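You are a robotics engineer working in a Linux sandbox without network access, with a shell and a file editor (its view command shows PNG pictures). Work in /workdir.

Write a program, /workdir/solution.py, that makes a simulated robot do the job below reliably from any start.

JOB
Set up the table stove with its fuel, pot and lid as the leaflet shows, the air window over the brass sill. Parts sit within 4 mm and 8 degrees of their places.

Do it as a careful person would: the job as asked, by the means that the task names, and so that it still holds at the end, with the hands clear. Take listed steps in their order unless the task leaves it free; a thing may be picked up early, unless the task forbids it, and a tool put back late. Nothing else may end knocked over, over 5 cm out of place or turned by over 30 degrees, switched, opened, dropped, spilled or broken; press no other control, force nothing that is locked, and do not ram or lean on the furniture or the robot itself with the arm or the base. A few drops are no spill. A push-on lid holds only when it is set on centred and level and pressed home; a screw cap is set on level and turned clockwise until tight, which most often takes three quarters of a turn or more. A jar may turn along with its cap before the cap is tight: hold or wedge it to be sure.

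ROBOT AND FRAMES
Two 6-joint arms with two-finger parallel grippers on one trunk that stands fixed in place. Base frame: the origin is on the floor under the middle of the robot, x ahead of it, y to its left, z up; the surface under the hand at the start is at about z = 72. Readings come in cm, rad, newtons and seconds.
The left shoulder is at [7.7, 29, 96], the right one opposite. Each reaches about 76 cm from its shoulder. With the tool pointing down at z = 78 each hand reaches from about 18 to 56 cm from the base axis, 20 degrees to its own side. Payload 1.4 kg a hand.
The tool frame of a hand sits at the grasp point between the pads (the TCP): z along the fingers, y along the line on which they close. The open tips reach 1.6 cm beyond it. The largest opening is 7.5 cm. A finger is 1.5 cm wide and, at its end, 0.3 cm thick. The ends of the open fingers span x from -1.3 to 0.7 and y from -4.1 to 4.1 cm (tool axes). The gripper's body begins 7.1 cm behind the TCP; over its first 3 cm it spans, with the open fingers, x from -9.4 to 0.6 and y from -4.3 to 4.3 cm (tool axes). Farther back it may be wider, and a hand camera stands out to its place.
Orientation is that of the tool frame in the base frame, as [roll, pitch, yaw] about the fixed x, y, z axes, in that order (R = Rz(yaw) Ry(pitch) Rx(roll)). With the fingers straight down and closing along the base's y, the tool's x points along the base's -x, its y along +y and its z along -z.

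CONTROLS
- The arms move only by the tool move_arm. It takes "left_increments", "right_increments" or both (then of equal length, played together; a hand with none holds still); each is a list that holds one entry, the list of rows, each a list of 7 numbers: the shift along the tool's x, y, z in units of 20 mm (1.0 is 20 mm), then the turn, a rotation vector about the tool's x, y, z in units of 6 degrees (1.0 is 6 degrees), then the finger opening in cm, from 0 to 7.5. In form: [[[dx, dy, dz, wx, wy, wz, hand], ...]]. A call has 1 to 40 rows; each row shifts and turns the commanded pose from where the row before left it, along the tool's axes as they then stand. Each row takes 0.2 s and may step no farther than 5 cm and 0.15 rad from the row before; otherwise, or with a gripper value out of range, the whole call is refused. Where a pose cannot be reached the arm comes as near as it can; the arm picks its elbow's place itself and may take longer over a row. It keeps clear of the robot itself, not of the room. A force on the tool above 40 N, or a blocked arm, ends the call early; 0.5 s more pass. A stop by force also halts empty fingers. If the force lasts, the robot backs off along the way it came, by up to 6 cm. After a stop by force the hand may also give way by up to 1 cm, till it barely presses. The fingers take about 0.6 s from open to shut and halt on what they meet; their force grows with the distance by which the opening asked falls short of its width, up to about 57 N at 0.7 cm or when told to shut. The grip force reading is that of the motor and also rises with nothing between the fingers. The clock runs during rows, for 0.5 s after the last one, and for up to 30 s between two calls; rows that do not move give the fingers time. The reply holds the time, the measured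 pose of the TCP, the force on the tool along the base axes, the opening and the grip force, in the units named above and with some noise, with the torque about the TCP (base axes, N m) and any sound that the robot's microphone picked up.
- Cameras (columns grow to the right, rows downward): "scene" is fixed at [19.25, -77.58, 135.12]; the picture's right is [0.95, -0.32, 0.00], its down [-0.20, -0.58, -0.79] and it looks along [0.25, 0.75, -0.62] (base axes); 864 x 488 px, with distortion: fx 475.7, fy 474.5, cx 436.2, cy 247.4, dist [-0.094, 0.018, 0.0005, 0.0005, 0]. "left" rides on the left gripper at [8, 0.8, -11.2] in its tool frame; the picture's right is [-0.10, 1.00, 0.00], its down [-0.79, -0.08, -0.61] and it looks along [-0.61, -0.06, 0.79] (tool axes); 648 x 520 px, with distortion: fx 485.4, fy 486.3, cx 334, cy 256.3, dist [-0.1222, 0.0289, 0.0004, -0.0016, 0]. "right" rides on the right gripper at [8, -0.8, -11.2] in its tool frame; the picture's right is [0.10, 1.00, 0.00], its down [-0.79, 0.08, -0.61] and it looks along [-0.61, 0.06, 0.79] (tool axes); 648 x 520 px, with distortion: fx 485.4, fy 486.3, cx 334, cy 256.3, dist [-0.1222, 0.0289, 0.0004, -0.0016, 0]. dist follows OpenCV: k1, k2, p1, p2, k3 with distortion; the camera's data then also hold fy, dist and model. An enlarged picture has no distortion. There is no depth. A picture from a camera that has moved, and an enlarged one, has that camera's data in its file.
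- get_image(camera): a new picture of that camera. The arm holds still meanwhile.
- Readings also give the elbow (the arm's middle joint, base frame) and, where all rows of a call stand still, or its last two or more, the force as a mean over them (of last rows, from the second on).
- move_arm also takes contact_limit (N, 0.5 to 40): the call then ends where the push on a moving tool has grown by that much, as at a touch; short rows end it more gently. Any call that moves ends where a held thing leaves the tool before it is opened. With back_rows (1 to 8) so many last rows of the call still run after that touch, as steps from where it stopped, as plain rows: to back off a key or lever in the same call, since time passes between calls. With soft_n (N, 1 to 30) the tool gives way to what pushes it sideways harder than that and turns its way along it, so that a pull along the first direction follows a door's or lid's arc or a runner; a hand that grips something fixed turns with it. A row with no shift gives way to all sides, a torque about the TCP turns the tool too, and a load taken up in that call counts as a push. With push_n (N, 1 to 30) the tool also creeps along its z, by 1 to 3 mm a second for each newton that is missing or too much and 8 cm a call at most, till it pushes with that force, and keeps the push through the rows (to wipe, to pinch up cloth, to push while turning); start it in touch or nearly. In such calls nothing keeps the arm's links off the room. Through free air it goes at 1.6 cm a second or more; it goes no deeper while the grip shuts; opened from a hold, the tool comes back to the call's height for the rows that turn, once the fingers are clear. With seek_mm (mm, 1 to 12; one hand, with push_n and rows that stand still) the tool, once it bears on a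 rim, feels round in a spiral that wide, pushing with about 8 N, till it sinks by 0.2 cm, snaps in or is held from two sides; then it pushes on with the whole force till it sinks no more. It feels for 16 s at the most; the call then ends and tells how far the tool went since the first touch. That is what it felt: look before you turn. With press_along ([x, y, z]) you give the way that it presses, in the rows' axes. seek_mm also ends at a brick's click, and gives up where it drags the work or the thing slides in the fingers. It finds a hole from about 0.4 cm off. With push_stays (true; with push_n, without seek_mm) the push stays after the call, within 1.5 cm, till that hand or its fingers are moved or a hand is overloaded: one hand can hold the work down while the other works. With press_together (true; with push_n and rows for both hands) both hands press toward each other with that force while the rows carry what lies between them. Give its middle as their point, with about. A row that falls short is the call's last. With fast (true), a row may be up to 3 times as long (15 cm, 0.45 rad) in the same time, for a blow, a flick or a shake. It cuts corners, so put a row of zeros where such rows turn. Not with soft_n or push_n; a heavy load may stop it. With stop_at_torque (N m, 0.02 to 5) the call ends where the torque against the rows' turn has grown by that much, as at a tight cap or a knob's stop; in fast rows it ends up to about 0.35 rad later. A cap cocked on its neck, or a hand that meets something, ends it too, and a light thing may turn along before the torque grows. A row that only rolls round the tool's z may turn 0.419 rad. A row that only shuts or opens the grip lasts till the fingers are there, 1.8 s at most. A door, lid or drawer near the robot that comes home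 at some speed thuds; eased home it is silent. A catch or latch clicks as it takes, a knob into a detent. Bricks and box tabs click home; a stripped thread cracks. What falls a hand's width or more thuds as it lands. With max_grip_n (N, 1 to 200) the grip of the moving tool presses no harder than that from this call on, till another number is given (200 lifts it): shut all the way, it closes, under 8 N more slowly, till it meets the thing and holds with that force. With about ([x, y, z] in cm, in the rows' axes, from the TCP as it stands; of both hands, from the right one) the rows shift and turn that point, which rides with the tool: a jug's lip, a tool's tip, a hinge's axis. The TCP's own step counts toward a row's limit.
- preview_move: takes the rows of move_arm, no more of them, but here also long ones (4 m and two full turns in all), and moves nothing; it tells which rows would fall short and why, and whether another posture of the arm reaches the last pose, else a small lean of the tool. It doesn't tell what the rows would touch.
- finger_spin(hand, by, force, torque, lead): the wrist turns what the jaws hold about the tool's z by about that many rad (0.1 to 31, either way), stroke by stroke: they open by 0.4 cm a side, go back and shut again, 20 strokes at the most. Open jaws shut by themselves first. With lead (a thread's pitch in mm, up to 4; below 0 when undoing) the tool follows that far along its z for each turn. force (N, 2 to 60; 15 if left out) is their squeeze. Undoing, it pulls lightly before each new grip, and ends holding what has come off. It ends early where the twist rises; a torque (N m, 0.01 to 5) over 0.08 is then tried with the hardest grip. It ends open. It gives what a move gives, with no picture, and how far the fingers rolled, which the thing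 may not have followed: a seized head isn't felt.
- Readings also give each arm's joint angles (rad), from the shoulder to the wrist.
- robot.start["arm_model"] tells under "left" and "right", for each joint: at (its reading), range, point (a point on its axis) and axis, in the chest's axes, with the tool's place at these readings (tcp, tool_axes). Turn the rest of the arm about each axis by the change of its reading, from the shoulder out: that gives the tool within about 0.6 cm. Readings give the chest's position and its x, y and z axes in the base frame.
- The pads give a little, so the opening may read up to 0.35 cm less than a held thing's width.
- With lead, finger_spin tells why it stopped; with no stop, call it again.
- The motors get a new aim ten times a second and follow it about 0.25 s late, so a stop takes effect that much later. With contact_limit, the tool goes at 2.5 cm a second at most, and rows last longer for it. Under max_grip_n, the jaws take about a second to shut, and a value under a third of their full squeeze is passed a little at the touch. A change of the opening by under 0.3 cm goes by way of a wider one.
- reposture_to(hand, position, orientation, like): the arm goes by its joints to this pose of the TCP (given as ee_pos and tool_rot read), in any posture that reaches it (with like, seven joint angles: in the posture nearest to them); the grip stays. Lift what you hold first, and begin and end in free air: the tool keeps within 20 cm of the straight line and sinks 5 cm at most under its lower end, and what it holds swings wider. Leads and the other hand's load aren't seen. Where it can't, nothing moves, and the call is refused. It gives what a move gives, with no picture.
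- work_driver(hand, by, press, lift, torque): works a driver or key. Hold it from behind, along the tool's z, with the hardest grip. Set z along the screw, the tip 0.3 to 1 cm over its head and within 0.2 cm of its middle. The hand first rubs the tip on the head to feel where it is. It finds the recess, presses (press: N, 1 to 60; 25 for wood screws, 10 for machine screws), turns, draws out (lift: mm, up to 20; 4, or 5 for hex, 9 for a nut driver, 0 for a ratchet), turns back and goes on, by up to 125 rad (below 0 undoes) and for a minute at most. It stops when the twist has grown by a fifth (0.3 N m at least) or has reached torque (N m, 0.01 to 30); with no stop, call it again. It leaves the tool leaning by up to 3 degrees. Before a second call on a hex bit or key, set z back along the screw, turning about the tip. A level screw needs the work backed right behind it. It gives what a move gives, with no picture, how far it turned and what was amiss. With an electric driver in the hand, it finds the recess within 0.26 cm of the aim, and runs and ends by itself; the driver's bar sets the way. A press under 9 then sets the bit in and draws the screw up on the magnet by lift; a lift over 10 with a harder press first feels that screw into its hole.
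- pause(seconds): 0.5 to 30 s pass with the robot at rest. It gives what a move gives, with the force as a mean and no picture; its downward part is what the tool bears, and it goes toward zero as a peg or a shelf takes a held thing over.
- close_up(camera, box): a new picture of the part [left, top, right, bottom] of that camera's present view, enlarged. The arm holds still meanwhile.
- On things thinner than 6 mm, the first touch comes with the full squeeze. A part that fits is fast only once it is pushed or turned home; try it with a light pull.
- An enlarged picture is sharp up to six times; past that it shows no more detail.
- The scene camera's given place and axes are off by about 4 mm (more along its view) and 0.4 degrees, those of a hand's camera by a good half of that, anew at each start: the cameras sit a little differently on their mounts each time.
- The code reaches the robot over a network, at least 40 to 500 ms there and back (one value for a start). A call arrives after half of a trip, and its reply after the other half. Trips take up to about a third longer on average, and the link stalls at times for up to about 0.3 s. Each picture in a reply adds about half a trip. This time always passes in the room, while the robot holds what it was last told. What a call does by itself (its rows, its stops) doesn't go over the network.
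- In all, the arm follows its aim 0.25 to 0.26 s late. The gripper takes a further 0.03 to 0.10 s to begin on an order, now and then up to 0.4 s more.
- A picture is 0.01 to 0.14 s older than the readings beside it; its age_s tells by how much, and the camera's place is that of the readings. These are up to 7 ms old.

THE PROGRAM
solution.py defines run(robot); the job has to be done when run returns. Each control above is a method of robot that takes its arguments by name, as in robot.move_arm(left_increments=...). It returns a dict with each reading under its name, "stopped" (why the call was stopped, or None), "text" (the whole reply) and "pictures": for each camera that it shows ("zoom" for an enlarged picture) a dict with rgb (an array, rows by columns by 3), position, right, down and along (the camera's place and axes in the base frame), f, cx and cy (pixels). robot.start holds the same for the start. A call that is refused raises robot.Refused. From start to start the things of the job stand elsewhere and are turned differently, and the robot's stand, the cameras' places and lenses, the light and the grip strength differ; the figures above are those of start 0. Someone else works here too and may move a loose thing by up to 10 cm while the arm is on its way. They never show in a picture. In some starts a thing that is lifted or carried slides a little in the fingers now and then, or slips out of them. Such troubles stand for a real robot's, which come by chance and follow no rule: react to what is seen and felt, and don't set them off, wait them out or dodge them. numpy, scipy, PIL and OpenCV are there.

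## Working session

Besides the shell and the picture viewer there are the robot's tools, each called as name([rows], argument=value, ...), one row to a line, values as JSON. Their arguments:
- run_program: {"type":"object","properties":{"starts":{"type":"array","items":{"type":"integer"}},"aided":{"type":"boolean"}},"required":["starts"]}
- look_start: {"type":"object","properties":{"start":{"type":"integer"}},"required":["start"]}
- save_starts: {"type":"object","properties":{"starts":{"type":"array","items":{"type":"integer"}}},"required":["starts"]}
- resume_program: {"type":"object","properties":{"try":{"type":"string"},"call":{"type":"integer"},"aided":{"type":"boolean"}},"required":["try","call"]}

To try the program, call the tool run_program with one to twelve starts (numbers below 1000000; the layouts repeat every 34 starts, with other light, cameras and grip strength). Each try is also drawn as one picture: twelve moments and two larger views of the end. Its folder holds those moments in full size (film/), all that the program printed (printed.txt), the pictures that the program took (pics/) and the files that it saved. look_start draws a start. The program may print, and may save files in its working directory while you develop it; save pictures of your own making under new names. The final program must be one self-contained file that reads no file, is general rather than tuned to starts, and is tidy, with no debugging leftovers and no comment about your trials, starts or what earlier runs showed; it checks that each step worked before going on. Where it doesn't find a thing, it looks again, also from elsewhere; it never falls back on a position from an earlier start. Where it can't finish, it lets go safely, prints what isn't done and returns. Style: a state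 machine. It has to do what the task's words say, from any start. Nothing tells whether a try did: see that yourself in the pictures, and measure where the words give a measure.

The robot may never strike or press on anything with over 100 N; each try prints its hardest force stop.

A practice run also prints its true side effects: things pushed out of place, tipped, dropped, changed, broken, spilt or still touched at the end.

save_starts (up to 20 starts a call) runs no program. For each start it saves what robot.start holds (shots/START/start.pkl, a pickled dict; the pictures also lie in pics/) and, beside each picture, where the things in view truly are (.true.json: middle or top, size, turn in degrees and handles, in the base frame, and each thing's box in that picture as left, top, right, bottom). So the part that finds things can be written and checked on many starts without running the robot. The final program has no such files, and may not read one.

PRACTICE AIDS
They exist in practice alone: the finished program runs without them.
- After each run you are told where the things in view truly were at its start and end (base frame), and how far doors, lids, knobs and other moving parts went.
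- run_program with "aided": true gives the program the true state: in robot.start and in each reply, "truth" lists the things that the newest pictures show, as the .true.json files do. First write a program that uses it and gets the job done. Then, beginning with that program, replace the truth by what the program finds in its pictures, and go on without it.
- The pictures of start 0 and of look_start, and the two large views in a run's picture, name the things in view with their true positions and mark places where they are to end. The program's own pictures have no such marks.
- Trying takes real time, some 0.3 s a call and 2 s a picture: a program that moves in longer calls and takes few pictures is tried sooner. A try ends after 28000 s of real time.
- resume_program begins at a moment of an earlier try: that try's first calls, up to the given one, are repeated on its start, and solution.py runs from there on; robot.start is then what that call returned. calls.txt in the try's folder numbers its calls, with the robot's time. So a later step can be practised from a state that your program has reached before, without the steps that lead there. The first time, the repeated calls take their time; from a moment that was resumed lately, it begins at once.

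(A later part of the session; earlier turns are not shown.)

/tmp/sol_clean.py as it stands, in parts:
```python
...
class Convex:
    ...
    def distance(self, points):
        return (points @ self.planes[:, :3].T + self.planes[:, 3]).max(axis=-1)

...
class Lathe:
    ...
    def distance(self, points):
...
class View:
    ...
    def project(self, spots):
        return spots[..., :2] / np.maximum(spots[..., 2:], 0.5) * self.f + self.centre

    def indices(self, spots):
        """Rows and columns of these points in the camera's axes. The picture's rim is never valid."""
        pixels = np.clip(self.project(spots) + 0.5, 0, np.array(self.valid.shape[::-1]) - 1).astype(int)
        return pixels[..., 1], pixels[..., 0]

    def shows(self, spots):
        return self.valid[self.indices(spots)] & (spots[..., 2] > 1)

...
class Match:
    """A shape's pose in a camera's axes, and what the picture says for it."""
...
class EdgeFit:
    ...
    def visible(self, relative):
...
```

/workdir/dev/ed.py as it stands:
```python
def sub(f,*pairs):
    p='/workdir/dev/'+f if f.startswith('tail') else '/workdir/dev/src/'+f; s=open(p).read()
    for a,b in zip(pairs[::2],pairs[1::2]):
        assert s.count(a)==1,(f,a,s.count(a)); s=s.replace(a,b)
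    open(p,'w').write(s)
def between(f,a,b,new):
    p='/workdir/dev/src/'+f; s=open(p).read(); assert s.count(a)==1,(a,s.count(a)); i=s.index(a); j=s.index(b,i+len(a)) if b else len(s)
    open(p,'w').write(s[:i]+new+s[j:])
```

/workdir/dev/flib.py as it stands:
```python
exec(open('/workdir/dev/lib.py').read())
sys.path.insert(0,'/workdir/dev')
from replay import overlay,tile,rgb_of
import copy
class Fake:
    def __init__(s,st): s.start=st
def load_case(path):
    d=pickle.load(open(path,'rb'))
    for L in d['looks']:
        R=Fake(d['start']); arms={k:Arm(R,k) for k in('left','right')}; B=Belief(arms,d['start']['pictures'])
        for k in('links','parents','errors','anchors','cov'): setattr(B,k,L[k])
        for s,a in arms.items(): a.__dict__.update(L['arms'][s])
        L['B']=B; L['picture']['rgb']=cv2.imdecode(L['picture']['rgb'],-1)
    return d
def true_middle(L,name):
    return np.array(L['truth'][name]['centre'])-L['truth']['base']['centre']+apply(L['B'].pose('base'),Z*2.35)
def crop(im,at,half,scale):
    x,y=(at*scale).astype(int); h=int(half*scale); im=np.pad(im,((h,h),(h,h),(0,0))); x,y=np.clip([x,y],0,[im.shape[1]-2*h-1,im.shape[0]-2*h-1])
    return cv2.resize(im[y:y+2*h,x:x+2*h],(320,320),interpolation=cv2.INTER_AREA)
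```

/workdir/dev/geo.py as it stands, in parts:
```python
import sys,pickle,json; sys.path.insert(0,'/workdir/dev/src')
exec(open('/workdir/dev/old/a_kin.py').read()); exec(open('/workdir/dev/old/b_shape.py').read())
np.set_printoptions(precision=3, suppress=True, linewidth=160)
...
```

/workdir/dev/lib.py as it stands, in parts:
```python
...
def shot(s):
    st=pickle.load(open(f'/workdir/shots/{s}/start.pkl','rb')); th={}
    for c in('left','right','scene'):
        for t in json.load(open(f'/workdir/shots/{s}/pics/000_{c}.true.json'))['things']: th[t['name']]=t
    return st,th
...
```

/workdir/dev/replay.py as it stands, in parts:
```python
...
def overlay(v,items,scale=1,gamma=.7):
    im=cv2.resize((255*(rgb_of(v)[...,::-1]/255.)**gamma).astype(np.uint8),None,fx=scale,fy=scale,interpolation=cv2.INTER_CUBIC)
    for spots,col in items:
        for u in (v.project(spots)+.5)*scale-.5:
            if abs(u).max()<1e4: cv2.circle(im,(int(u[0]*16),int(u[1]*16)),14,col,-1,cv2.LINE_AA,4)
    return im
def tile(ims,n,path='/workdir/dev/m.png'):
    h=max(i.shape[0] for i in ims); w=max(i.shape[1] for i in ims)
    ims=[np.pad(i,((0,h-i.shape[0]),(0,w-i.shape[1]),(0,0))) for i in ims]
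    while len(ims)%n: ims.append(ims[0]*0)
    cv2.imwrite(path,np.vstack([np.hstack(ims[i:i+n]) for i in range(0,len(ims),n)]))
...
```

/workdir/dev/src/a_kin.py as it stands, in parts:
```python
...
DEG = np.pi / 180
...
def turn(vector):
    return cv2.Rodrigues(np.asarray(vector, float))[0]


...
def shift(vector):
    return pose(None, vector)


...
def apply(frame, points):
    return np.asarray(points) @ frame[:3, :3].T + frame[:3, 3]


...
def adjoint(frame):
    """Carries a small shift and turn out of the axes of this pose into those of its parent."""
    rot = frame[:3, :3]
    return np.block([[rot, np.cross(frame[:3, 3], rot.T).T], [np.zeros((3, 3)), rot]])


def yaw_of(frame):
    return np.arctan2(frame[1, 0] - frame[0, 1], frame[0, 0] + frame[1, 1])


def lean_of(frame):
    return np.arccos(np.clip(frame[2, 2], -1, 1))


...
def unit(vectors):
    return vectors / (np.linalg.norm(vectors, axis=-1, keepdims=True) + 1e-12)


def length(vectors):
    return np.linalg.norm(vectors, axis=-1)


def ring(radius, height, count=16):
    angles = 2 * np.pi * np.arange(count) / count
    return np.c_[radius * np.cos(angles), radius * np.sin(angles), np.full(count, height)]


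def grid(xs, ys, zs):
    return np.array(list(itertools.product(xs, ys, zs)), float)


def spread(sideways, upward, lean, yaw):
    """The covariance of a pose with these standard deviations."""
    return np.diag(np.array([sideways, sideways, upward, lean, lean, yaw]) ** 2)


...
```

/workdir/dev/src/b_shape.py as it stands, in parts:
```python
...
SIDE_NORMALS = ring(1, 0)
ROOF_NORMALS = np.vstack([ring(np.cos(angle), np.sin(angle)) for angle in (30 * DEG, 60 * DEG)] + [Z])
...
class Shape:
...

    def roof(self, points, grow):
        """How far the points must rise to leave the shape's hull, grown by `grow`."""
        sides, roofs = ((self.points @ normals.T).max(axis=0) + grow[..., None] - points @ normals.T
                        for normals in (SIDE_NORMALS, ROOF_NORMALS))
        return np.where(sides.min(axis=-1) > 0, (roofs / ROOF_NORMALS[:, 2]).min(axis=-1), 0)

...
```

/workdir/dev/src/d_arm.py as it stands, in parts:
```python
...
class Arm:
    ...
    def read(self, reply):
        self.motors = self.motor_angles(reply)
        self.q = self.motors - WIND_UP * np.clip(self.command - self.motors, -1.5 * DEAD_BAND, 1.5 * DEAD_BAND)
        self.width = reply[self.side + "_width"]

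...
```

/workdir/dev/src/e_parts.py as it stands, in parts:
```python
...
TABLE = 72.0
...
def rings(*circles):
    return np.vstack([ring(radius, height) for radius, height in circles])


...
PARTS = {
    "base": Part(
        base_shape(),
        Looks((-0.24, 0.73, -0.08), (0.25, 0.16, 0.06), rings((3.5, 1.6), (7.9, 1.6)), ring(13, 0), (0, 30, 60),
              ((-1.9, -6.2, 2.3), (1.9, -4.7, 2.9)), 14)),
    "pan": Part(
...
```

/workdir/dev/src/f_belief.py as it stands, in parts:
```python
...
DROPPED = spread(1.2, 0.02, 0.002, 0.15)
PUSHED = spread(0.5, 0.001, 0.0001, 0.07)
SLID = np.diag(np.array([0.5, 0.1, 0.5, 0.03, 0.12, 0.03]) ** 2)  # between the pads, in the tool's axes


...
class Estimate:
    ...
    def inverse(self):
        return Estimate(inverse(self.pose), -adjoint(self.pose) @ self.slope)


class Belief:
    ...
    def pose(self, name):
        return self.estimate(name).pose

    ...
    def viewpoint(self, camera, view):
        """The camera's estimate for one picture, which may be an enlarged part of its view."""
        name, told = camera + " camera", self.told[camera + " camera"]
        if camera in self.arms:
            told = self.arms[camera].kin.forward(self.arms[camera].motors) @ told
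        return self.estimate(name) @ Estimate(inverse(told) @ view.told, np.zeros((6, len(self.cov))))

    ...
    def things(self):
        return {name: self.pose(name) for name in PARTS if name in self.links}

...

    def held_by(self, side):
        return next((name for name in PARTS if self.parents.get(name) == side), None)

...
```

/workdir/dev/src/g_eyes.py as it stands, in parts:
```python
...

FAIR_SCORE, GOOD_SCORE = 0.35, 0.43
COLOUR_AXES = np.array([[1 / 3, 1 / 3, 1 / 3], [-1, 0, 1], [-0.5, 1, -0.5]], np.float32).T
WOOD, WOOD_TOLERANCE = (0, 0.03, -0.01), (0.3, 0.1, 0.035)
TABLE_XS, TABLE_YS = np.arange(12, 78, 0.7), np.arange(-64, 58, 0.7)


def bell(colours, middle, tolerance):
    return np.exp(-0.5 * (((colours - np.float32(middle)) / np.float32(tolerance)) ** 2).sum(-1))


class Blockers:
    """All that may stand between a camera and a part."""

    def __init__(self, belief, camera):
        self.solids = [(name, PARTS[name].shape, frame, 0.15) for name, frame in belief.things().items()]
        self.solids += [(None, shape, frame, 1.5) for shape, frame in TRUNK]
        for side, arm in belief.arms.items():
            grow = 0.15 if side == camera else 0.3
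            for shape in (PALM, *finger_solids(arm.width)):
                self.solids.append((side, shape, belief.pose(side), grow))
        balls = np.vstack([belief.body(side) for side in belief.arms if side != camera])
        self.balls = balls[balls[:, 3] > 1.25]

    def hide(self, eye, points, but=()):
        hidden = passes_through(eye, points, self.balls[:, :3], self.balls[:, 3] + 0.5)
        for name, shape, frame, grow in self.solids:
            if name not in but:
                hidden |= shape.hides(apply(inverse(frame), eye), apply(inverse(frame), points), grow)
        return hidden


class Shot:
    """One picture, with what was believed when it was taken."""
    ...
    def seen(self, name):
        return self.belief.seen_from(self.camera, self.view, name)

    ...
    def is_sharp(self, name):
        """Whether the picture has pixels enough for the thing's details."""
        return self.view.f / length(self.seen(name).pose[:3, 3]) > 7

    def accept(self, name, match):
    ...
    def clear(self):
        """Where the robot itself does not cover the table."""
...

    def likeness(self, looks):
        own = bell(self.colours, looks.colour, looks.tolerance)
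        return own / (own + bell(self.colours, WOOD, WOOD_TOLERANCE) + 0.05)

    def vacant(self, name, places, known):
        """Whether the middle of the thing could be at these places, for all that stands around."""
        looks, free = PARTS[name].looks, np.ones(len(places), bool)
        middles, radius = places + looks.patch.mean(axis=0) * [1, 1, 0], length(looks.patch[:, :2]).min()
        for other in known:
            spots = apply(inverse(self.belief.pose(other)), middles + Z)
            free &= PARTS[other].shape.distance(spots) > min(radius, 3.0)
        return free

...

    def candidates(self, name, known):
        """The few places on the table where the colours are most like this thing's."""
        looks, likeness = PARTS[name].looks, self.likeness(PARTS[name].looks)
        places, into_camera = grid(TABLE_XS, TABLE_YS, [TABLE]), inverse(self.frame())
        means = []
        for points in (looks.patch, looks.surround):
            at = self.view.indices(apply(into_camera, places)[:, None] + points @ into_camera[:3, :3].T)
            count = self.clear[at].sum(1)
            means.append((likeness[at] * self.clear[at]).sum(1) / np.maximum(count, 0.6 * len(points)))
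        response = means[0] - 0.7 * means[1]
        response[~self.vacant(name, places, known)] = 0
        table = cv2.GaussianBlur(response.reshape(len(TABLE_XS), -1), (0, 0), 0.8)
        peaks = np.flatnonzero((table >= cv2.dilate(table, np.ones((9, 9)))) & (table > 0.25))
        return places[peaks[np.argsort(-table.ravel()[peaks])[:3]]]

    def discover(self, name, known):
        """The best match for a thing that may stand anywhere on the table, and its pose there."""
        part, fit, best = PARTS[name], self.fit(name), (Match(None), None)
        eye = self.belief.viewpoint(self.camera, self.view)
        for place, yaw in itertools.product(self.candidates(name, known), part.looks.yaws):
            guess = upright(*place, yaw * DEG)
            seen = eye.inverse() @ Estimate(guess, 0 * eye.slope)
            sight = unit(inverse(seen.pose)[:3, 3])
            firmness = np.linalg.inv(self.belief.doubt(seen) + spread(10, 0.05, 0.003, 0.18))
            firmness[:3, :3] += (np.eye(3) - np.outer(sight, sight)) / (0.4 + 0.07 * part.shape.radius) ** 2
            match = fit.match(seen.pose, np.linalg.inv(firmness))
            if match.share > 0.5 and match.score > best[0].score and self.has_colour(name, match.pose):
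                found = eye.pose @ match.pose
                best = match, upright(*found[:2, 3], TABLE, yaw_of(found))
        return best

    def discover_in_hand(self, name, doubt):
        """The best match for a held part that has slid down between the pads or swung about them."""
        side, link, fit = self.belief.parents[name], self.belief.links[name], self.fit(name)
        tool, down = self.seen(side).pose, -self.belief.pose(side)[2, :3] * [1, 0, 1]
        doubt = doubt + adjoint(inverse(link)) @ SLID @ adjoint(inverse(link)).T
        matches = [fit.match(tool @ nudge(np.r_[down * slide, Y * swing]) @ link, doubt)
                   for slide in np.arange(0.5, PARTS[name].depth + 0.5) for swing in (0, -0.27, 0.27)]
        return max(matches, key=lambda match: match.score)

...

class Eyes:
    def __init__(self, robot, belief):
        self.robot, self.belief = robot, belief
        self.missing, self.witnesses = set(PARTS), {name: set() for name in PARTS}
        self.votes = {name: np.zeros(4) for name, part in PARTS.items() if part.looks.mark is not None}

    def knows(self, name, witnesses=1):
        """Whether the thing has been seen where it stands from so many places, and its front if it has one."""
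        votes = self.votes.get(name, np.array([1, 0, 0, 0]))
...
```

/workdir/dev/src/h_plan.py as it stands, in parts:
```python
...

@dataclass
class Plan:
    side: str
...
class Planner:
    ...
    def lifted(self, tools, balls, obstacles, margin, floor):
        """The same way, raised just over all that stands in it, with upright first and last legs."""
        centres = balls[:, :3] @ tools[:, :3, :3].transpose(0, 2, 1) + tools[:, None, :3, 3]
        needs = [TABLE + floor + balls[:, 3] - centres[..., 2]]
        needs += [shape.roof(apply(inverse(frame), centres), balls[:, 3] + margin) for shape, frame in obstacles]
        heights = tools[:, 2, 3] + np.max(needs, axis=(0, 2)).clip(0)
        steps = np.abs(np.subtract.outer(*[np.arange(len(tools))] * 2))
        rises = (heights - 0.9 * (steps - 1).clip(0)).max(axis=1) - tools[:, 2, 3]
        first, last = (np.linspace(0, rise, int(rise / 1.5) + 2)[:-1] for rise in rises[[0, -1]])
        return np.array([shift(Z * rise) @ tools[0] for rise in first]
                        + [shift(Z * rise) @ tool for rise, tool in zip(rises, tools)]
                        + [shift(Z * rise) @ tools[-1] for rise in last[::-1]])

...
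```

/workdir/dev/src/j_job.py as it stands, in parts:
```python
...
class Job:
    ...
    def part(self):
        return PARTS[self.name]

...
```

```bash
cd /workdir; export OMP_NUM_THREADS=1 OPENBLAS_NUM_THREADS=1
cat > /tmp/e1.py <<'E'
exec(open('/workdir/dev/ed.py').read())
sub('b_shape.py','''    def roof(self, points, grow):
        """How far the points must rise to leave the shape's hull, grown by `grow`."""
        sides, roofs = ((self.points @ normals.T).max(axis=0) + grow[..., None] - points @ normals.T
                        for normals in (SIDE_NORMALS, ROOF_NORMALS))
''','''    def roof(self, frame, points, grow=0.0):
        """How far the points must rise to leave the hull of the shape at `frame`, grown by `grow`."""
        own, heading = apply(frame, self.points), turn(Z * yaw_of(frame))
        sides, roofs = ((own @ normals).max(axis=0) + np.expand_dims(grow, -1) - points @ normals
                        for normals in (heading @ SIDE_NORMALS.T, heading @ ROOF_NORMALS.T))
''')
sub('h_plan.py','shape.roof(apply(inverse(frame), centres), balls[:, 3] + margin)','shape.roof(frame, centres, balls[:, 3] + margin)')
sub('f_belief.py','''PUSHED = spread(0.5, 0.001, 0.0001, 0.07)
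''','''PUSHED = spread(0.5, 0.001, 0.0001, 0.07)
FALLEN = spread(0.4, 0.4, 0.05, 0.05)
''','''    def held_by(self, side):''','''    def on_table(self, name):
        """Whether the thing stands upright on the table itself."""
        return self.parents[name] is None and stands_on_table(self.links[name])

    def held_by(self, side):''','''@dataclass
class Estimate:''','''def stands_on_table(frame):
    return lean_of(frame) < 4 * DEG and abs(frame[2, 3] - TABLE) < 0.6


@dataclass
class Estimate:''')
sub('g_eyes.py','''TABLE_XS, TABLE_YS = np.arange(12, 78, 0.7), np.arange(-64, 58, 0.7)
''','''TABLE_XS, TABLE_YS = np.arange(12, 78, 0.7), np.arange(-64, 58, 0.7)
TUMBLES = [turn(axis * lean * DEG) for lean, count in ((0, 1), (22, 6), (45, 9), (68, 12), (90, 14), (125, 10), (160, 4))
           for axis in ring(1, 0, count)]
''','''class Blockers:''','''def doubt_along_sight(relative, depth):
    """The covariance of a pose in a camera's axes whose distance is in doubt."""
    sight = np.r_[unit(inverse(relative)[:3, 3]), 0, 0, 0]
    return np.outer(sight, sight) * depth ** 2


class Blockers:''')
between('g_eyes.py','    def likeness(self, looks):','    def vacant(','''    def likeness(self, name, known=()):
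        """How likely each pixel is to show this thing, and not the table or one of the known things."""
        own = bell(self.colours, PARTS[name].looks.colour, PARTS[name].looks.tolerance)
        rest = bell(self.colours, WOOD, WOOD_TOLERANCE) + 0.05
        for other in known:
            outline = self.view.project(apply(self.seen(other).pose, PARTS[other].shape.points)).astype(np.int32)
            inside = cv2.fillConvexPoly(np.zeros_like(own), cv2.convexHull(outline), 1)
            rest += inside * (0.1 + 3 * bell(self.colours, PARTS[other].looks.colour, PARTS[other].looks.tolerance))
        return own / (own + rest)

''')
between('g_eyes.py','    def candidates(self, name, known):','    def discover(self','''    def candidates(self, likeness, places, patch, surround, allowed, least):
        """Those of a grid of places at which the patch is most alike and the surround least, best first."""
        into_camera, means = inverse(self.frame()), []
        for points in (patch, surround):
            at = self.view.indices(apply(into_camera, places)[:, None] + points @ into_camera[:3, :3].T)
            count = self.clear[at].sum(1)
            means.append((likeness[at] * self.clear[at]).sum(1) / np.maximum(count, 0.6 * len(points)))
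        response = (means[0] - 0.7 * means[1]) * allowed
        table = cv2.GaussianBlur(response.reshape(len(TABLE_XS), -1), (0, 0), 0.8)
        peaks = np.flatnonzero((table >= cv2.dilate(table, np.ones((9, 9)))) & (table > least))
        return places[peaks[np.argsort(-table.ravel()[peaks])]]

''')
sub('g_eyes.py','''        eye = self.belief.viewpoint(self.camera, self.view)
        for place, yaw in itertools.product(self.candidates(name, known), part.looks.yaws):
''','''        eye, places = self.belief.viewpoint(self.camera, self.view), grid(TABLE_XS, TABLE_YS, [TABLE])
        places = self.candidates(self.likeness(name), places, part.looks.patch, part.looks.surround,
                                 self.vacant(name, places, known), 0.25)
        for place, yaw in itertools.product(places[:3], part.looks.yaws):
''','''    def discover_in_hand(self''','''    def discover_fallen(self, name, known):
        """Poses in the room that match a part which may lie anyhow, also on other things."""
        shape, fit, eye, poses = PARTS[name].shape, self.fit(name), self.frame(), []
        places = grid(TABLE_XS, TABLE_YS, [TABLE])
        places[:, 2] += 0.6 * shape.radius + np.max(
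            [PARTS[other].shape.roof(self.belief.pose(other), places) * (other != "leaflet") for other in known], axis=0)
        patch, surround = (shape.radius * points @ eye[:3, :3].T
                           for points in (rings((0.25, 0), (0.5, 0), (0.7, 0)), ring(1.4, 0)))
        near = self.view.f / length(places - eye[:3, 3]) > 7
        about_middle = adjoint(shift(shape.middle))
        doubt = about_middle @ spread(*[0.3 + 0.2 * shape.radius] * 2, 0.2, 0.2) @ about_middle.T
        for place in self.candidates(self.likeness(name, known), places, patch, surround, near, 0.1)[:5]:
            guesses = [inverse(eye) @ pose(tumble @ turn(Z * yaw * DEG), place) @ shift(-shape.middle)
                       for tumble in TUMBLES for yaw in PARTS[name].looks.yaws]
            matches = [fit.match(guess, doubt + doubt_along_sight(guess, 2.5)) for guess in guesses]
            best = []
            for match in sorted(matches, key=lambda match: -match.score):
                if match.score > GOOD_SCORE and match.share > 0.3 and all(match.pose[:3, 2] @ other[:3, 2] < 0.97 for other in best):
                    best.append(match.pose)
            poses += [eye @ relative for relative in best[:3]]
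        return poses

    def discover_in_hand(self''','''class Eyes:''','''class Trail:
    """The pictures taken in search of a lost part. What one of them suggests, the others have to bear out."""

    def __init__(self, name):
        self.name, self.views, self.guesses = name, [], []

    def add(self, shot, known):
        self.views.append((shot.frame(), shot.fit(self.name)))
        poses = [shot.discover(self.name, known)[1], *shot.discover_fallen(self.name, known)]
        self.guesses += [(frame, len(self.views) - 1, []) for frame in poses if frame is not None]

    def weigh(self, frame, source, matches):
        """How much all the pictures speak for a guess, and its pose as a second one of them shows it."""
        doubt = FALLEN + doubt_along_sight(inverse(self.views[source][0]) @ frame, 2.0)
        matches += [fit.match(inverse(eye) @ frame, doubt) for eye, fit in self.views[len(matches):]]
        sights = unit(np.array([eye[:3, 3] for eye, _ in self.views]) - frame[:3, 3])
        bar = FAIR_SCORE + 0.04 * (1 + lean_of(frame) / np.pi)
        votes = np.array([match.share * (match.score - bar) * (match.weight is not None) for match in matches])
        votes /= (sights @ sights.T > np.cos(15 * DEG)).sum(axis=1)
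        others = votes * (sights @ sights[source] < np.cos(15 * DEG))
        frame = self.views[others.argmax()][0] @ matches[others.argmax()].pose
        above_table = apply(frame, PARTS[self.name].shape.points)[:, 2].min() > TABLE - 1
        return votes.sum() * (above_table and others.sum() > 0.1), frame

    def verdict(self):
        """The part's pose, once there are pictures enough to be sure of it."""
        if len(self.views) < 4 or not self.guesses:
            return None
        evidence, frame = max((self.weigh(*guess) for guess in self.guesses), key=lambda result: result[0])
        return frame if evidence > 0.25 else None


class Eyes:''')
E
python /tmp/e1.py
cat > dev/t_f3.py <<'E'
exec(open('/workdir/dev/flib.py').read())
for f in sorted(sum((glob.glob('/workdir/dev/fallen/*%s*.pkl'%a) for a in sys.argv[2:] or ['']),[]))[int(sys.argv[1])::2]:
    d=load_case(f); n=d['name']; tr=Trail(n); print(os.path.basename(f),'true tilt',d['looks'][0]['truth'][n]['tilt'])
    for L in d['looks'][:8]:
        s=Shot(L['B'],L['camera'],L['picture']); tm=true_middle(L,n); known=set(L['B'].things())-{n}-L['missing']; t0=time.time()
        tr.add(s,known); rs=sorted((tr.weigh(*g) for g in tr.guesses),key=lambda r:-r[0]); out=[]
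        for e,T in rs:
            if len(out)<4 and e>0 and all(T[:3,2]@U[:3,2]<.97 or length(T[:3,3]-U[:3,3])>1.5 for _,U in out): out.append((e,T))
        print('  ',L['call'],L['camera'],'%.0fs'%(time.time()-t0),len(tr.guesses),' | '.join('%.2f e%.1f t%.0f'%(e,length(apply(T,PARTS[n].shape.middle)-tm),lean_of(T)/DEG) for e,T in out),flush=True)
E
timeout 500 python dev/t_f3.py 0 > /tmp/a.txt 2>&1 & timeout 500 python dev/t_f3.py 1 > /tmp/b.txt 2>&1; wait; cat /tmp/a.txt /tmp/b.txt
```

```text
019_start0_tablet_103.pkl true tilt 90
   105 left 5s 9 
   108 right 7s 24 0.59 e0.2 t89 | 0.36 e0.6 t88
   109 scene 1s 24 0.47 e0.2 t89 | 0.31 e0.6 t88
   112 left 3s 30 0.60 e0.1 t89 | 0.33 e0.3 t90
   115 right 7s 40 0.94 e0.3 t88 | 0.51 e0.3 t90
   118 left 3s 43 0.78 e0.3 t88 | 0.43 e0.8 t88
   121 right 1s 43 0.55 e0.3 t88 | 0.31 e0.3 t90
   124 left 1s 43 0.50 e0.3 t88 | 0.28 e0.8 t88
019_start5_pot_204.pkl true tilt 53
   207 left 10s 5 
   210 right 9s 8 0.28 e0.2 t54
   211 scene 1s 8 0.35 e0.3 t52
   214 left 8s 11 0.54 e0.3 t53
   217 right 7s 14 0.64 e0.3 t53
   220 left 7s 16 0.54 e0.3 t53
   223 right 3s 18 0.52 e0.3 t53
   226 left 9s 21 0.58 e0.3 t53
019_start3_cup_70.pkl true tilt 9
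   72 left 9s 6 
   75 right 10s 11 0.26 e0.4 t10
   76 scene 1s 12 0.34 e0.4 t10
   79 right 12s 16 0.61 e4.3 t48 | 0.55 e0.5 t10
   82 left 11s 20 0.61 e5.0 t57 | 0.55 e0.5 t10
   85 right 11s 26 0.60 e4.3 t47 | 0.55 e1.5 t7
   86 scene 1s 27 0.59 e4.3 t47 | 0.55 e0.5 t8
   89 right 11s 28 0.55 e0.5 t8 | 0.47 e4.3 t47
019_start6_pan_28.pkl true tilt 17
   31 left 9s 8 
   33 left 10s 16 0.32 e30.5 t37 | 0.26 e0.2 t16
   34 scene 10s 20 0.44 e0.2 t17 | 0.32 e30.5 t37 | 0.27 e1.3 t163
   36 left 11s 29 0.58 e0.3 t17 | 0.33 e1.3 t163 | 0.30 e30.5 t37
   38 left 12s 39 0.58 e0.3 t17 | 0.33 e1.3 t163 | 0.31 e30.5 t37 | 0.24 e29.1 t37
   40 left 8s 47 0.58 e0.3 t17 | 0.33 e1.3 t163 | 0.32 e30.5 t37 | 0.25 e29.1 t37
   43 right 11s 59 0.58 e0.3 t17 | 0.33 e1.3 t163
   46 left 14s 71 0.56 e0.2 t17 | 0.32 e1.3 t163 | 0.28 e29.2 t37
```

```bash
cd /workdir; export OMP_NUM_THREADS=1 OPENBLAS_NUM_THREADS=1
cat > dev/t_f4.py <<'E'
exec(open('/workdir/dev/flib.py').read())
ims=[]
for key,picks in zip(sys.argv[1::2],sys.argv[2::2]):
    f=glob.glob('/workdir/dev/fallen/*%s*.pkl'%key)[0]
    d=load_case(f); n=d['name']; tr=Trail(n); shots=[]
    for L in d['looks'][:8]:
        s=Shot(L['B'],L['camera'],L['picture']); tm=true_middle(L,n); known=set(L['B'].things())-{n}-L['missing']; shots.append(s)
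        tr.add(s,known) if len(shots)<5 else tr.views.append((s.frame(),s.fit(n)))
    rs=sorted(((*tr.weigh(*g),g) for g in tr.guesses),key=lambda r:-r[0]); out=[]
    for e,T,g in rs:
        if e>0 and all(T[:3,2]@U[:3,2]<.97 or length(T[:3,3]-U[:3,3])>1.5 for _,U,_ in out): out.append((e,T,g))
    for k in picks:
        e,T,g=out[int(k)]
        for s,(eye,fit),m in zip(shots,tr.views,g[2]):
            p=apply(m.pose,PARTS[n].shape.middle)
            im=crop(overlay(s.view,[(apply(m.pose,fit.visible(m.pose)[0]),(0,255,0))],2),s.view.project(p),s.view.f/max(p[2],10)*(PARTS[n].shape.extent*1.5+2),2)
            cv2.putText(im,'%.2f/%.1f %d'%(m.score,m.share,m.weight is not None),(8,28),0,.9,(255,0,255),2); ims.append(cv2.resize(im,(220,220),interpolation=cv2.INTER_AREA))
tile(ims,8)
E
timeout 500 python dev/t_f4.py tablet 0 cup 01 pan 02
```

```text
Traceback (most recent call last):
  File "/workdir/dev/t_f4.py", line 13, in <module>
    e,T,g=out[int(k)]
          ~~~^^^^^^^^
IndexError: list index out of range
```

View /workdir/dev/m.png

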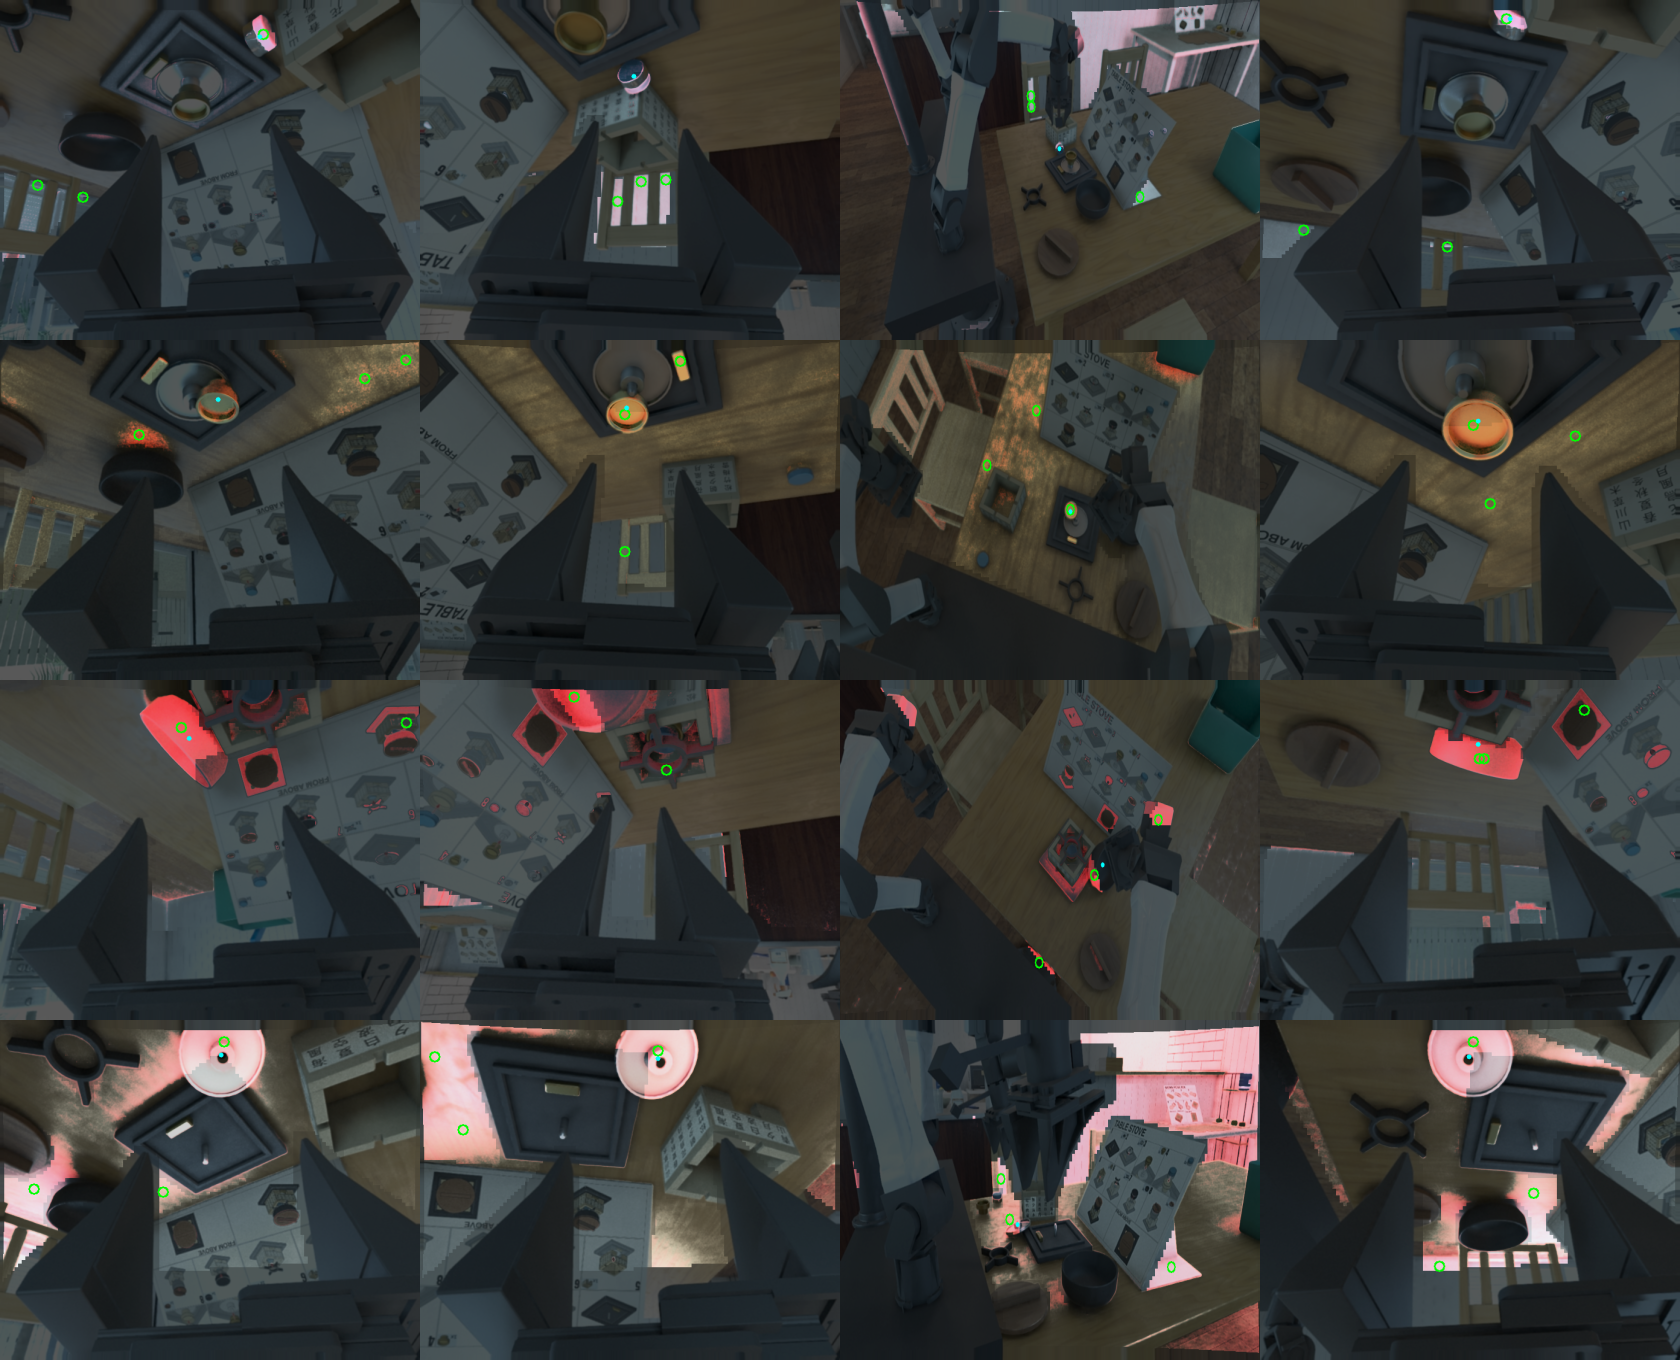

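```bash
cd /workdir; export OMP_NUM_THREADS=1 OPENBLAS_NUM_THREADS=1
cat > /tmp/e1.py <<'E'
exec(open('/workdir/dev/ed.py').read())
between('g_eyes.py','class Trail:','class Eyes:','''class Trail:
    """The pictures taken in search of a lost part. What one of them suggests, the others have to bear out."""

    def __init__(self, belief, name):
        self.belief, self.name, self.views, self.guesses = belief, name, [], []

    def add(self, shot, known):
        self.views.append((shot.frame(), shot.fit(self.name)))
        poses = [shot.discover(self.name, known)[1], *shot.discover_fallen(self.name, known)]
        self.guesses += [(frame, len(self.views) - 1, []) for frame in poses if frame is not None]

    def weigh(self, frame, source, matches):
        """How much all the pictures speak for a guess, and its pose as a second one of them shows it."""
        doubt = FALLEN + doubt_along_sight(inverse(self.views[source][0]) @ frame, 2.0)
        matches += [fit.match(inverse(eye) @ frame, doubt) for eye, fit in self.views[len(matches):]]
        shares = np.array([match.share * (match.weight is not None) for match in matches])
        sights = unit(np.array([eye[:3, 3] for eye, _ in self.views]) - frame[:3, 3])
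        alike = sights @ sights.T > np.cos(15 * DEG)
        bar = FAIR_SCORE + 0.04 * (1 + lean_of(frame) / np.pi)
        votes = shares * (np.array([match.score for match in matches]) - bar) / np.maximum(alike @ shares, 1)
        others = votes * ~alike[source]
        return votes.sum() * (others.sum() > 0.1), self.views[others.argmax()][0] @ matches[others.argmax()].pose

    def could_rest(self, frame, known):
        """Whether the part would touch the table or another thing there, and pass through neither."""
        points = apply(frame, PARTS[self.name].shape.points)
        gaps = [PARTS[other].shape.distance(apply(inverse(self.belief.pose(other)), points)) for other in known]
        gaps = np.min([points[:, 2] - TABLE, *gaps], axis=0)
        return gaps.min() < 0.8 and (gaps < -0.5).mean() < 0.03

    def verdict(self, known):
        """The part's pose, once there are pictures enough to be sure of it."""
        results = sorted((self.weigh(*guess) for guess in self.guesses), key=lambda result: -result[0])
        return next((frame for evidence, frame in results
                     if len(self.views) > 3 and evidence > 0.25 and self.could_rest(frame, known)), None)


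''')
E
python /tmp/e1.py; sed -i 's/tr=Trail(n)/tr=Trail(None,n)/; s/tr.add(s,known); rs=/tr.belief=L["B"]; tr.add(s,known); rs=/; s/ and e>0 and / and e>0 and tr.could_rest(T,known) and /' dev/t_f3.py
timeout 500 python dev/t_f3.py 0 > /tmp/a.txt 2>&1 & timeout 500 python dev/t_f3.py 1 > /tmp/b.txt 2>&1; wait; cat /tmp/a.txt /tmp/b.txt
```

```text
019_start0_tablet_103.pkl true tilt 90
   105 left 5s 9 
   108 right 7s 24 0.59 e0.2 t89 | 0.36 e0.6 t88
   109 scene 1s 24 0.49 e0.2 t89 | 0.34 e0.6 t88
   112 left 3s 30 0.72 e0.4 t87 | 0.35 e0.3 t90
   115 right 7s 40 1.06 e0.3 t89 | 0.54 e0.3 t90
   118 left 3s 43 1.07 e0.3 t89 | 0.54 e0.3 t90
   121 right 1s 43 1.07 e0.3 t89 | 0.54 e0.3 t90
   124 left 1s 43 1.07 e0.3 t89 | 0.54 e0.3 t90
019_start5_pot_204.pkl true tilt 53
   207 left 11s 5 
   210 right 9s 8 0.28 e0.2 t54
   211 scene 1s 8 0.35 e0.3 t52
   214 left 9s 11 0.54 e0.3 t53
   217 right 8s 14 0.64 e0.3 t53
   220 left 8s 16 0.64 e0.3 t53
   223 right 3s 18 0.68 e0.3 t53
   226 left 9s 21 0.74 e0.3 t53
019_start3_cup_70.pkl true tilt 9
   72 left 10s 6 
   75 right 11s 11 0.26 e0.4 t10
   76 scene 1s 12 0.34 e0.4 t10
   79 right 12s 16 0.61 e4.3 t48 | 0.55 e0.5 t10
   82 left 11s 20 0.56 e0.5 t10
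   85 right 12s 26 0.60 e4.3 t47 | 0.57 e0.3 t9
   86 scene 1s 27 0.57 e4.3 t47 | 0.57 e0.5 t8
   89 right 12s 28 0.58 e0.5 t9 | 0.57 e4.3 t47
019_start6_pan_28.pkl true tilt 17
   31 left 8s 8 
   33 left 11s 16 0.32 e30.5 t37 | 0.26 e0.2 t16
   34 scene 11s 20 0.44 e0.2 t17 | 0.32 e30.5 t37 | 0.27 e1.3 t163
   36 left 12s 29 0.58 e0.3 t17 | 0.33 e1.3 t163 | 0.30 e30.5 t37
   38 left 12s 39 0.62 e0.3 t17 | 0.38 e1.2 t163 | 0.33 e30.5 t37
   40 left 9s 47 0.62 e0.3 t17 | 0.38 e1.2 t163 | 0.33 e30.5 t37
   43 right 12s 59 0.62 e0.3 t17 | 0.38 e1.2 t163
   46 left 14s 71 0.59 e0.2 t17 | 0.36 e1.3 t163
```

```bash
cd /workdir; export OMP_NUM_THREADS=1 OPENBLAS_NUM_THREADS=1
sed -i 's/tr=Trail(n)/tr=Trail(None,n)/; s/len(shots)<5/len(shots)<6/; s/for k in picks:/for k in [k for k in picks if int(k)<len(out)]:/' dev/t_f4.py; timeout 500 python dev/t_f4.py cup 012 pan 012
```

```text
(no output)
```

View /workdir/dev/m.png

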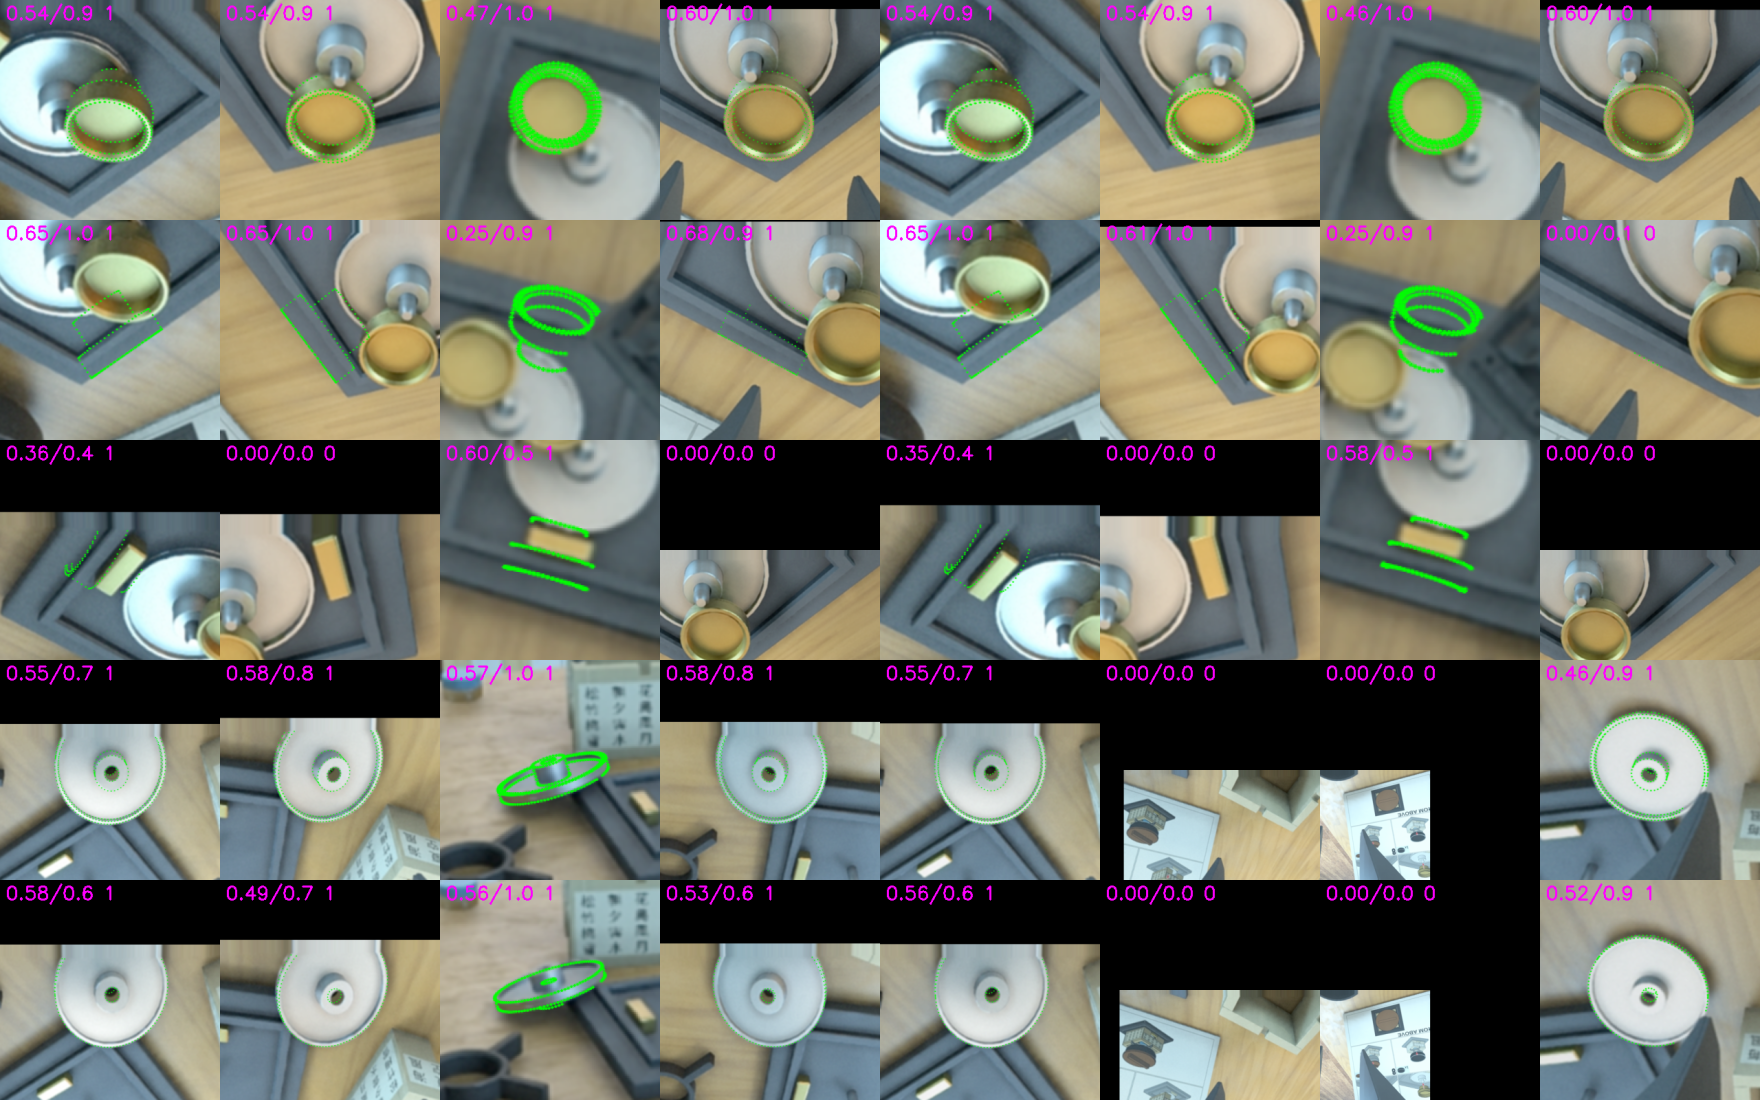

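```bash
cd /workdir; export OMP_NUM_THREADS=1 OPENBLAS_NUM_THREADS=1
cat > /tmp/e1.py <<'E'
exec(open('/workdir/dev/ed.py').read())
between('g_eyes.py','    def discover_fallen(self','    def discover_in_hand(self','')
between('g_eyes.py','class Trail:','class Eyes:','''class Clue:
    """What one picture tells of a lost part, which may lie anyhow, also on other things."""

    def __init__(self, shot, name, known):
        self.part, self.eye, self.fit = PARTS[name], shot.frame(), shot.fit(name)
        self.view, self.likeness = shot.view, shot.likeness(name, known)
        radius, places = self.part.shape.radius, grid(TABLE_XS, TABLE_YS, [TABLE])
        places[:, 2] += 0.6 * radius + np.max([PARTS[other].shape.roof(shot.belief.pose(other), places)
                                               for other in known - {"leaflet"}] + [0 * places[:, 2]], axis=0)
        patch, surround = (radius * points @ self.eye[:3, :3].T
                           for points in (rings((0.25, 0), (0.5, 0), (0.7, 0)), ring(1.4, 0)))
        sharp = self.view.f / length(places - self.eye[:3, 3]) > SHARP
        self.places = shot.candidates(self.likeness, places, patch, surround, sharp, 0.1)[:5]

    def match(self, frame, doubt):
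        """The best match near a pose in the room. It scores less where it lacks the part's colour."""
        match = self.fit.match(inverse(self.eye) @ frame, doubt)
        spots = apply(match.pose, self.part.looks.patch)
        spots = spots[self.view.shows(spots) & ~self.fit.hidden(spots)]
        tint = self.likeness[self.view.indices(spots)].mean() if len(spots) else 0.1
        return Match(self.eye @ match.pose, match.score - max(0.2 - tint, 0), match.share * (match.weight is not None))

    def depth_doubt(self, frame):
        sight = np.r_[unit(apply(inverse(frame), self.eye[:3, 3])), 0, 0, 0]
        return np.outer(sight, sight) * 2.3 ** 2

    def guesses(self):
        """At each likely place, the few different poses that match best."""
        shape, middle = self.part.shape, shift(self.part.shape.middle)
        doubt = adjoint(middle) @ spread(*[0.3 + 0.2 * shape.radius] * 2, 0.2, 0.2) @ adjoint(middle).T
        for place in self.places:
            frames = [pose(tumble @ turn(Z * yaw * DEG), place) @ inverse(middle)
                      for tumble in TUMBLES for yaw in self.part.looks.yaws]
            matches, best = [self.match(frame, doubt + self.depth_doubt(frame)) for frame in frames], []
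            for match in sorted(matches, key=lambda match: -match.score):
                is_new = all(match.pose[:3, 2] @ other[:3, 2] < np.cos(15 * DEG) for other in best)
                best += [match.pose] if is_new and match.score > FAIR_SCORE and match.share > 0.3 else []
            yield from best[:3]


class Trail:
    """The clues to a lost part. What one of them suggests, the others have to bear out."""

    def __init__(self, belief, name):
        self.belief, self.name, self.clues, self.guesses = belief, name, [], []

    def add(self, shot, known):
        self.clues.append(Clue(shot, self.name, known))
        frames = [shot.discover(self.name, known)[1], *self.clues[-1].guesses()]
        self.guesses += [(frame, len(self.clues) - 1, []) for frame in frames if frame is not None]

    def weigh(self, frame, source, matches):
        """How much all the clues speak for a guess, and its pose as a second one of them shows it."""
        doubt = FALLEN + self.clues[source].depth_doubt(frame)
        matches += [clue.match(frame, doubt) for clue in self.clues[len(matches):]]
        scores, shares = np.array([(match.score, match.share) for match in matches]).T
        sights = unit(np.array([clue.eye[:3, 3] for clue in self.clues]) - frame[:3, 3])
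        alike = sights @ sights.T > np.cos(15 * DEG)
        votes = shares * (scores - FAIR_SCORE - 0.04 * lean_of(frame) / np.pi) / np.maximum(alike @ shares, 1)
        others = votes * ~alike[source]
        return votes.sum() * (others.sum() > 0.1), matches[others.argmax()].pose

    def could_rest(self, frame, known):
        """Whether the part would touch the table or another thing there, and pass through neither."""
        points = apply(frame, PARTS[self.name].shape.points)
        gaps = [PARTS[other].shape.distance(apply(inverse(self.belief.pose(other)), points)) for other in known]
        gaps = np.min([points[:, 2] - TABLE, *gaps], axis=0)
        return gaps.min() < 0.8 and (gaps < -0.5).mean() < 0.03

    def verdict(self, known):
        """The part's pose, once there are clues enough to be sure of it."""
        results = sorted((self.weigh(*guess) for guess in self.guesses), key=lambda result: -result[0])
        return next((frame for evidence, frame in results
                     if len(self.clues) > 3 and evidence > 0.3 and self.could_rest(frame, known)), None)


''')
between('g_eyes.py','def doubt_along_sight','class Blockers','')
sub('g_eyes.py','FAIR_SCORE, GOOD_SCORE = 0.35, 0.43\n','FAIR_SCORE, GOOD_SCORE = 0.35, 0.43\nSHARP = 7  # pixels to a cm\n','pose[:3, 3]) > 7\n','pose[:3, 3]) > SHARP\n')
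E
python /tmp/e1.py
timeout 500 python dev/t_f3.py 0 > /tmp/a.txt 2>&1 & timeout 500 python dev/t_f3.py 1 > /tmp/b.txt 2>&1; wait; cat /tmp/a.txt /tmp/b.txt
```

```text
019_start0_tablet_103.pkl true tilt 90
   105 left 5s 7 
   108 right 7s 22 0.66 e0.2 t89 | 0.35 e0.6 t88 | 0.31 e0.5 t128
   109 scene 1s 22 0.56 e0.2 t89 | 0.33 e0.6 t88 | 0.32 e0.5 t128
   112 left 3s 28 0.81 e0.3 t87 | 0.40 e0.6 t87 | 0.34 e0.5 t128
   115 right 7s 40 1.19 e0.3 t88 | 0.61 e0.6 t87 | 0.47 e0.9 t108 | 0.35 e0.4 t119
   118 left 3s 43 1.20 e0.3 t88 | 0.63 e0.6 t87 | 0.48 e0.9 t108 | 0.34 e0.4 t119
   121 right 1s 43 1.20 e0.3 t88 | 0.63 e0.6 t87 | 0.48 e0.9 t108 | 0.34 e0.4 t119
   124 left 1s 43 1.20 e0.3 t88 | 0.63 e0.6 t87 | 0.48 e0.9 t108 | 0.34 e0.4 t119
019_start5_pot_204.pkl true tilt 53
   207 left 10s 7 
   210 right 9s 13 0.36 e0.3 t52
   211 scene 1s 13 0.44 e0.3 t52
   214 left 9s 19 0.65 e0.4 t54
   217 right 8s 23 0.76 e0.4 t54
   220 left 9s 26 0.76 e0.4 t54
   223 right 3s 27 0.81 e0.4 t54
   226 left 11s 31 0.88 e0.4 t54
019_start3_cup_70.pkl true tilt 9
   72 left 10s 5 
   75 right 10s 11 0.34 e0.4 t9
   76 scene 1s 12 0.46 e0.4 t9
   79 right 12s 19 0.70 e0.3 t9
   82 left 11s 26 0.71 e0.3 t9
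   85 right 12s 33 0.73 e0.2 t9
   86 scene 2s 34 0.72 e0.2 t9
   89 right 13s 42 0.73 e0.3 t9
019_start6_pan_28.pkl true tilt 17
   31 left 9s 11 
   33 left 12s 19 0.33 e0.1 t16 | 0.18 e1.0 t169
   34 scene 13s 30 0.54 e0.2 t17 | 0.37 e1.2 t163
   36 left 14s 38 0.72 e0.2 t17 | 0.47 e1.2 t163
   38 left 16s 52 0.77 e0.2 t17 | 0.53 e1.2 t163
   40 left 11s 62 0.77 e0.2 t17 | 0.53 e1.2 t163
   43 right 13s 75 0.77 e0.2 t17 | 0.53 e1.2 t163
   46 left 16s 87 0.73 e0.2 t17 | 0.51 e1.2 t163
```

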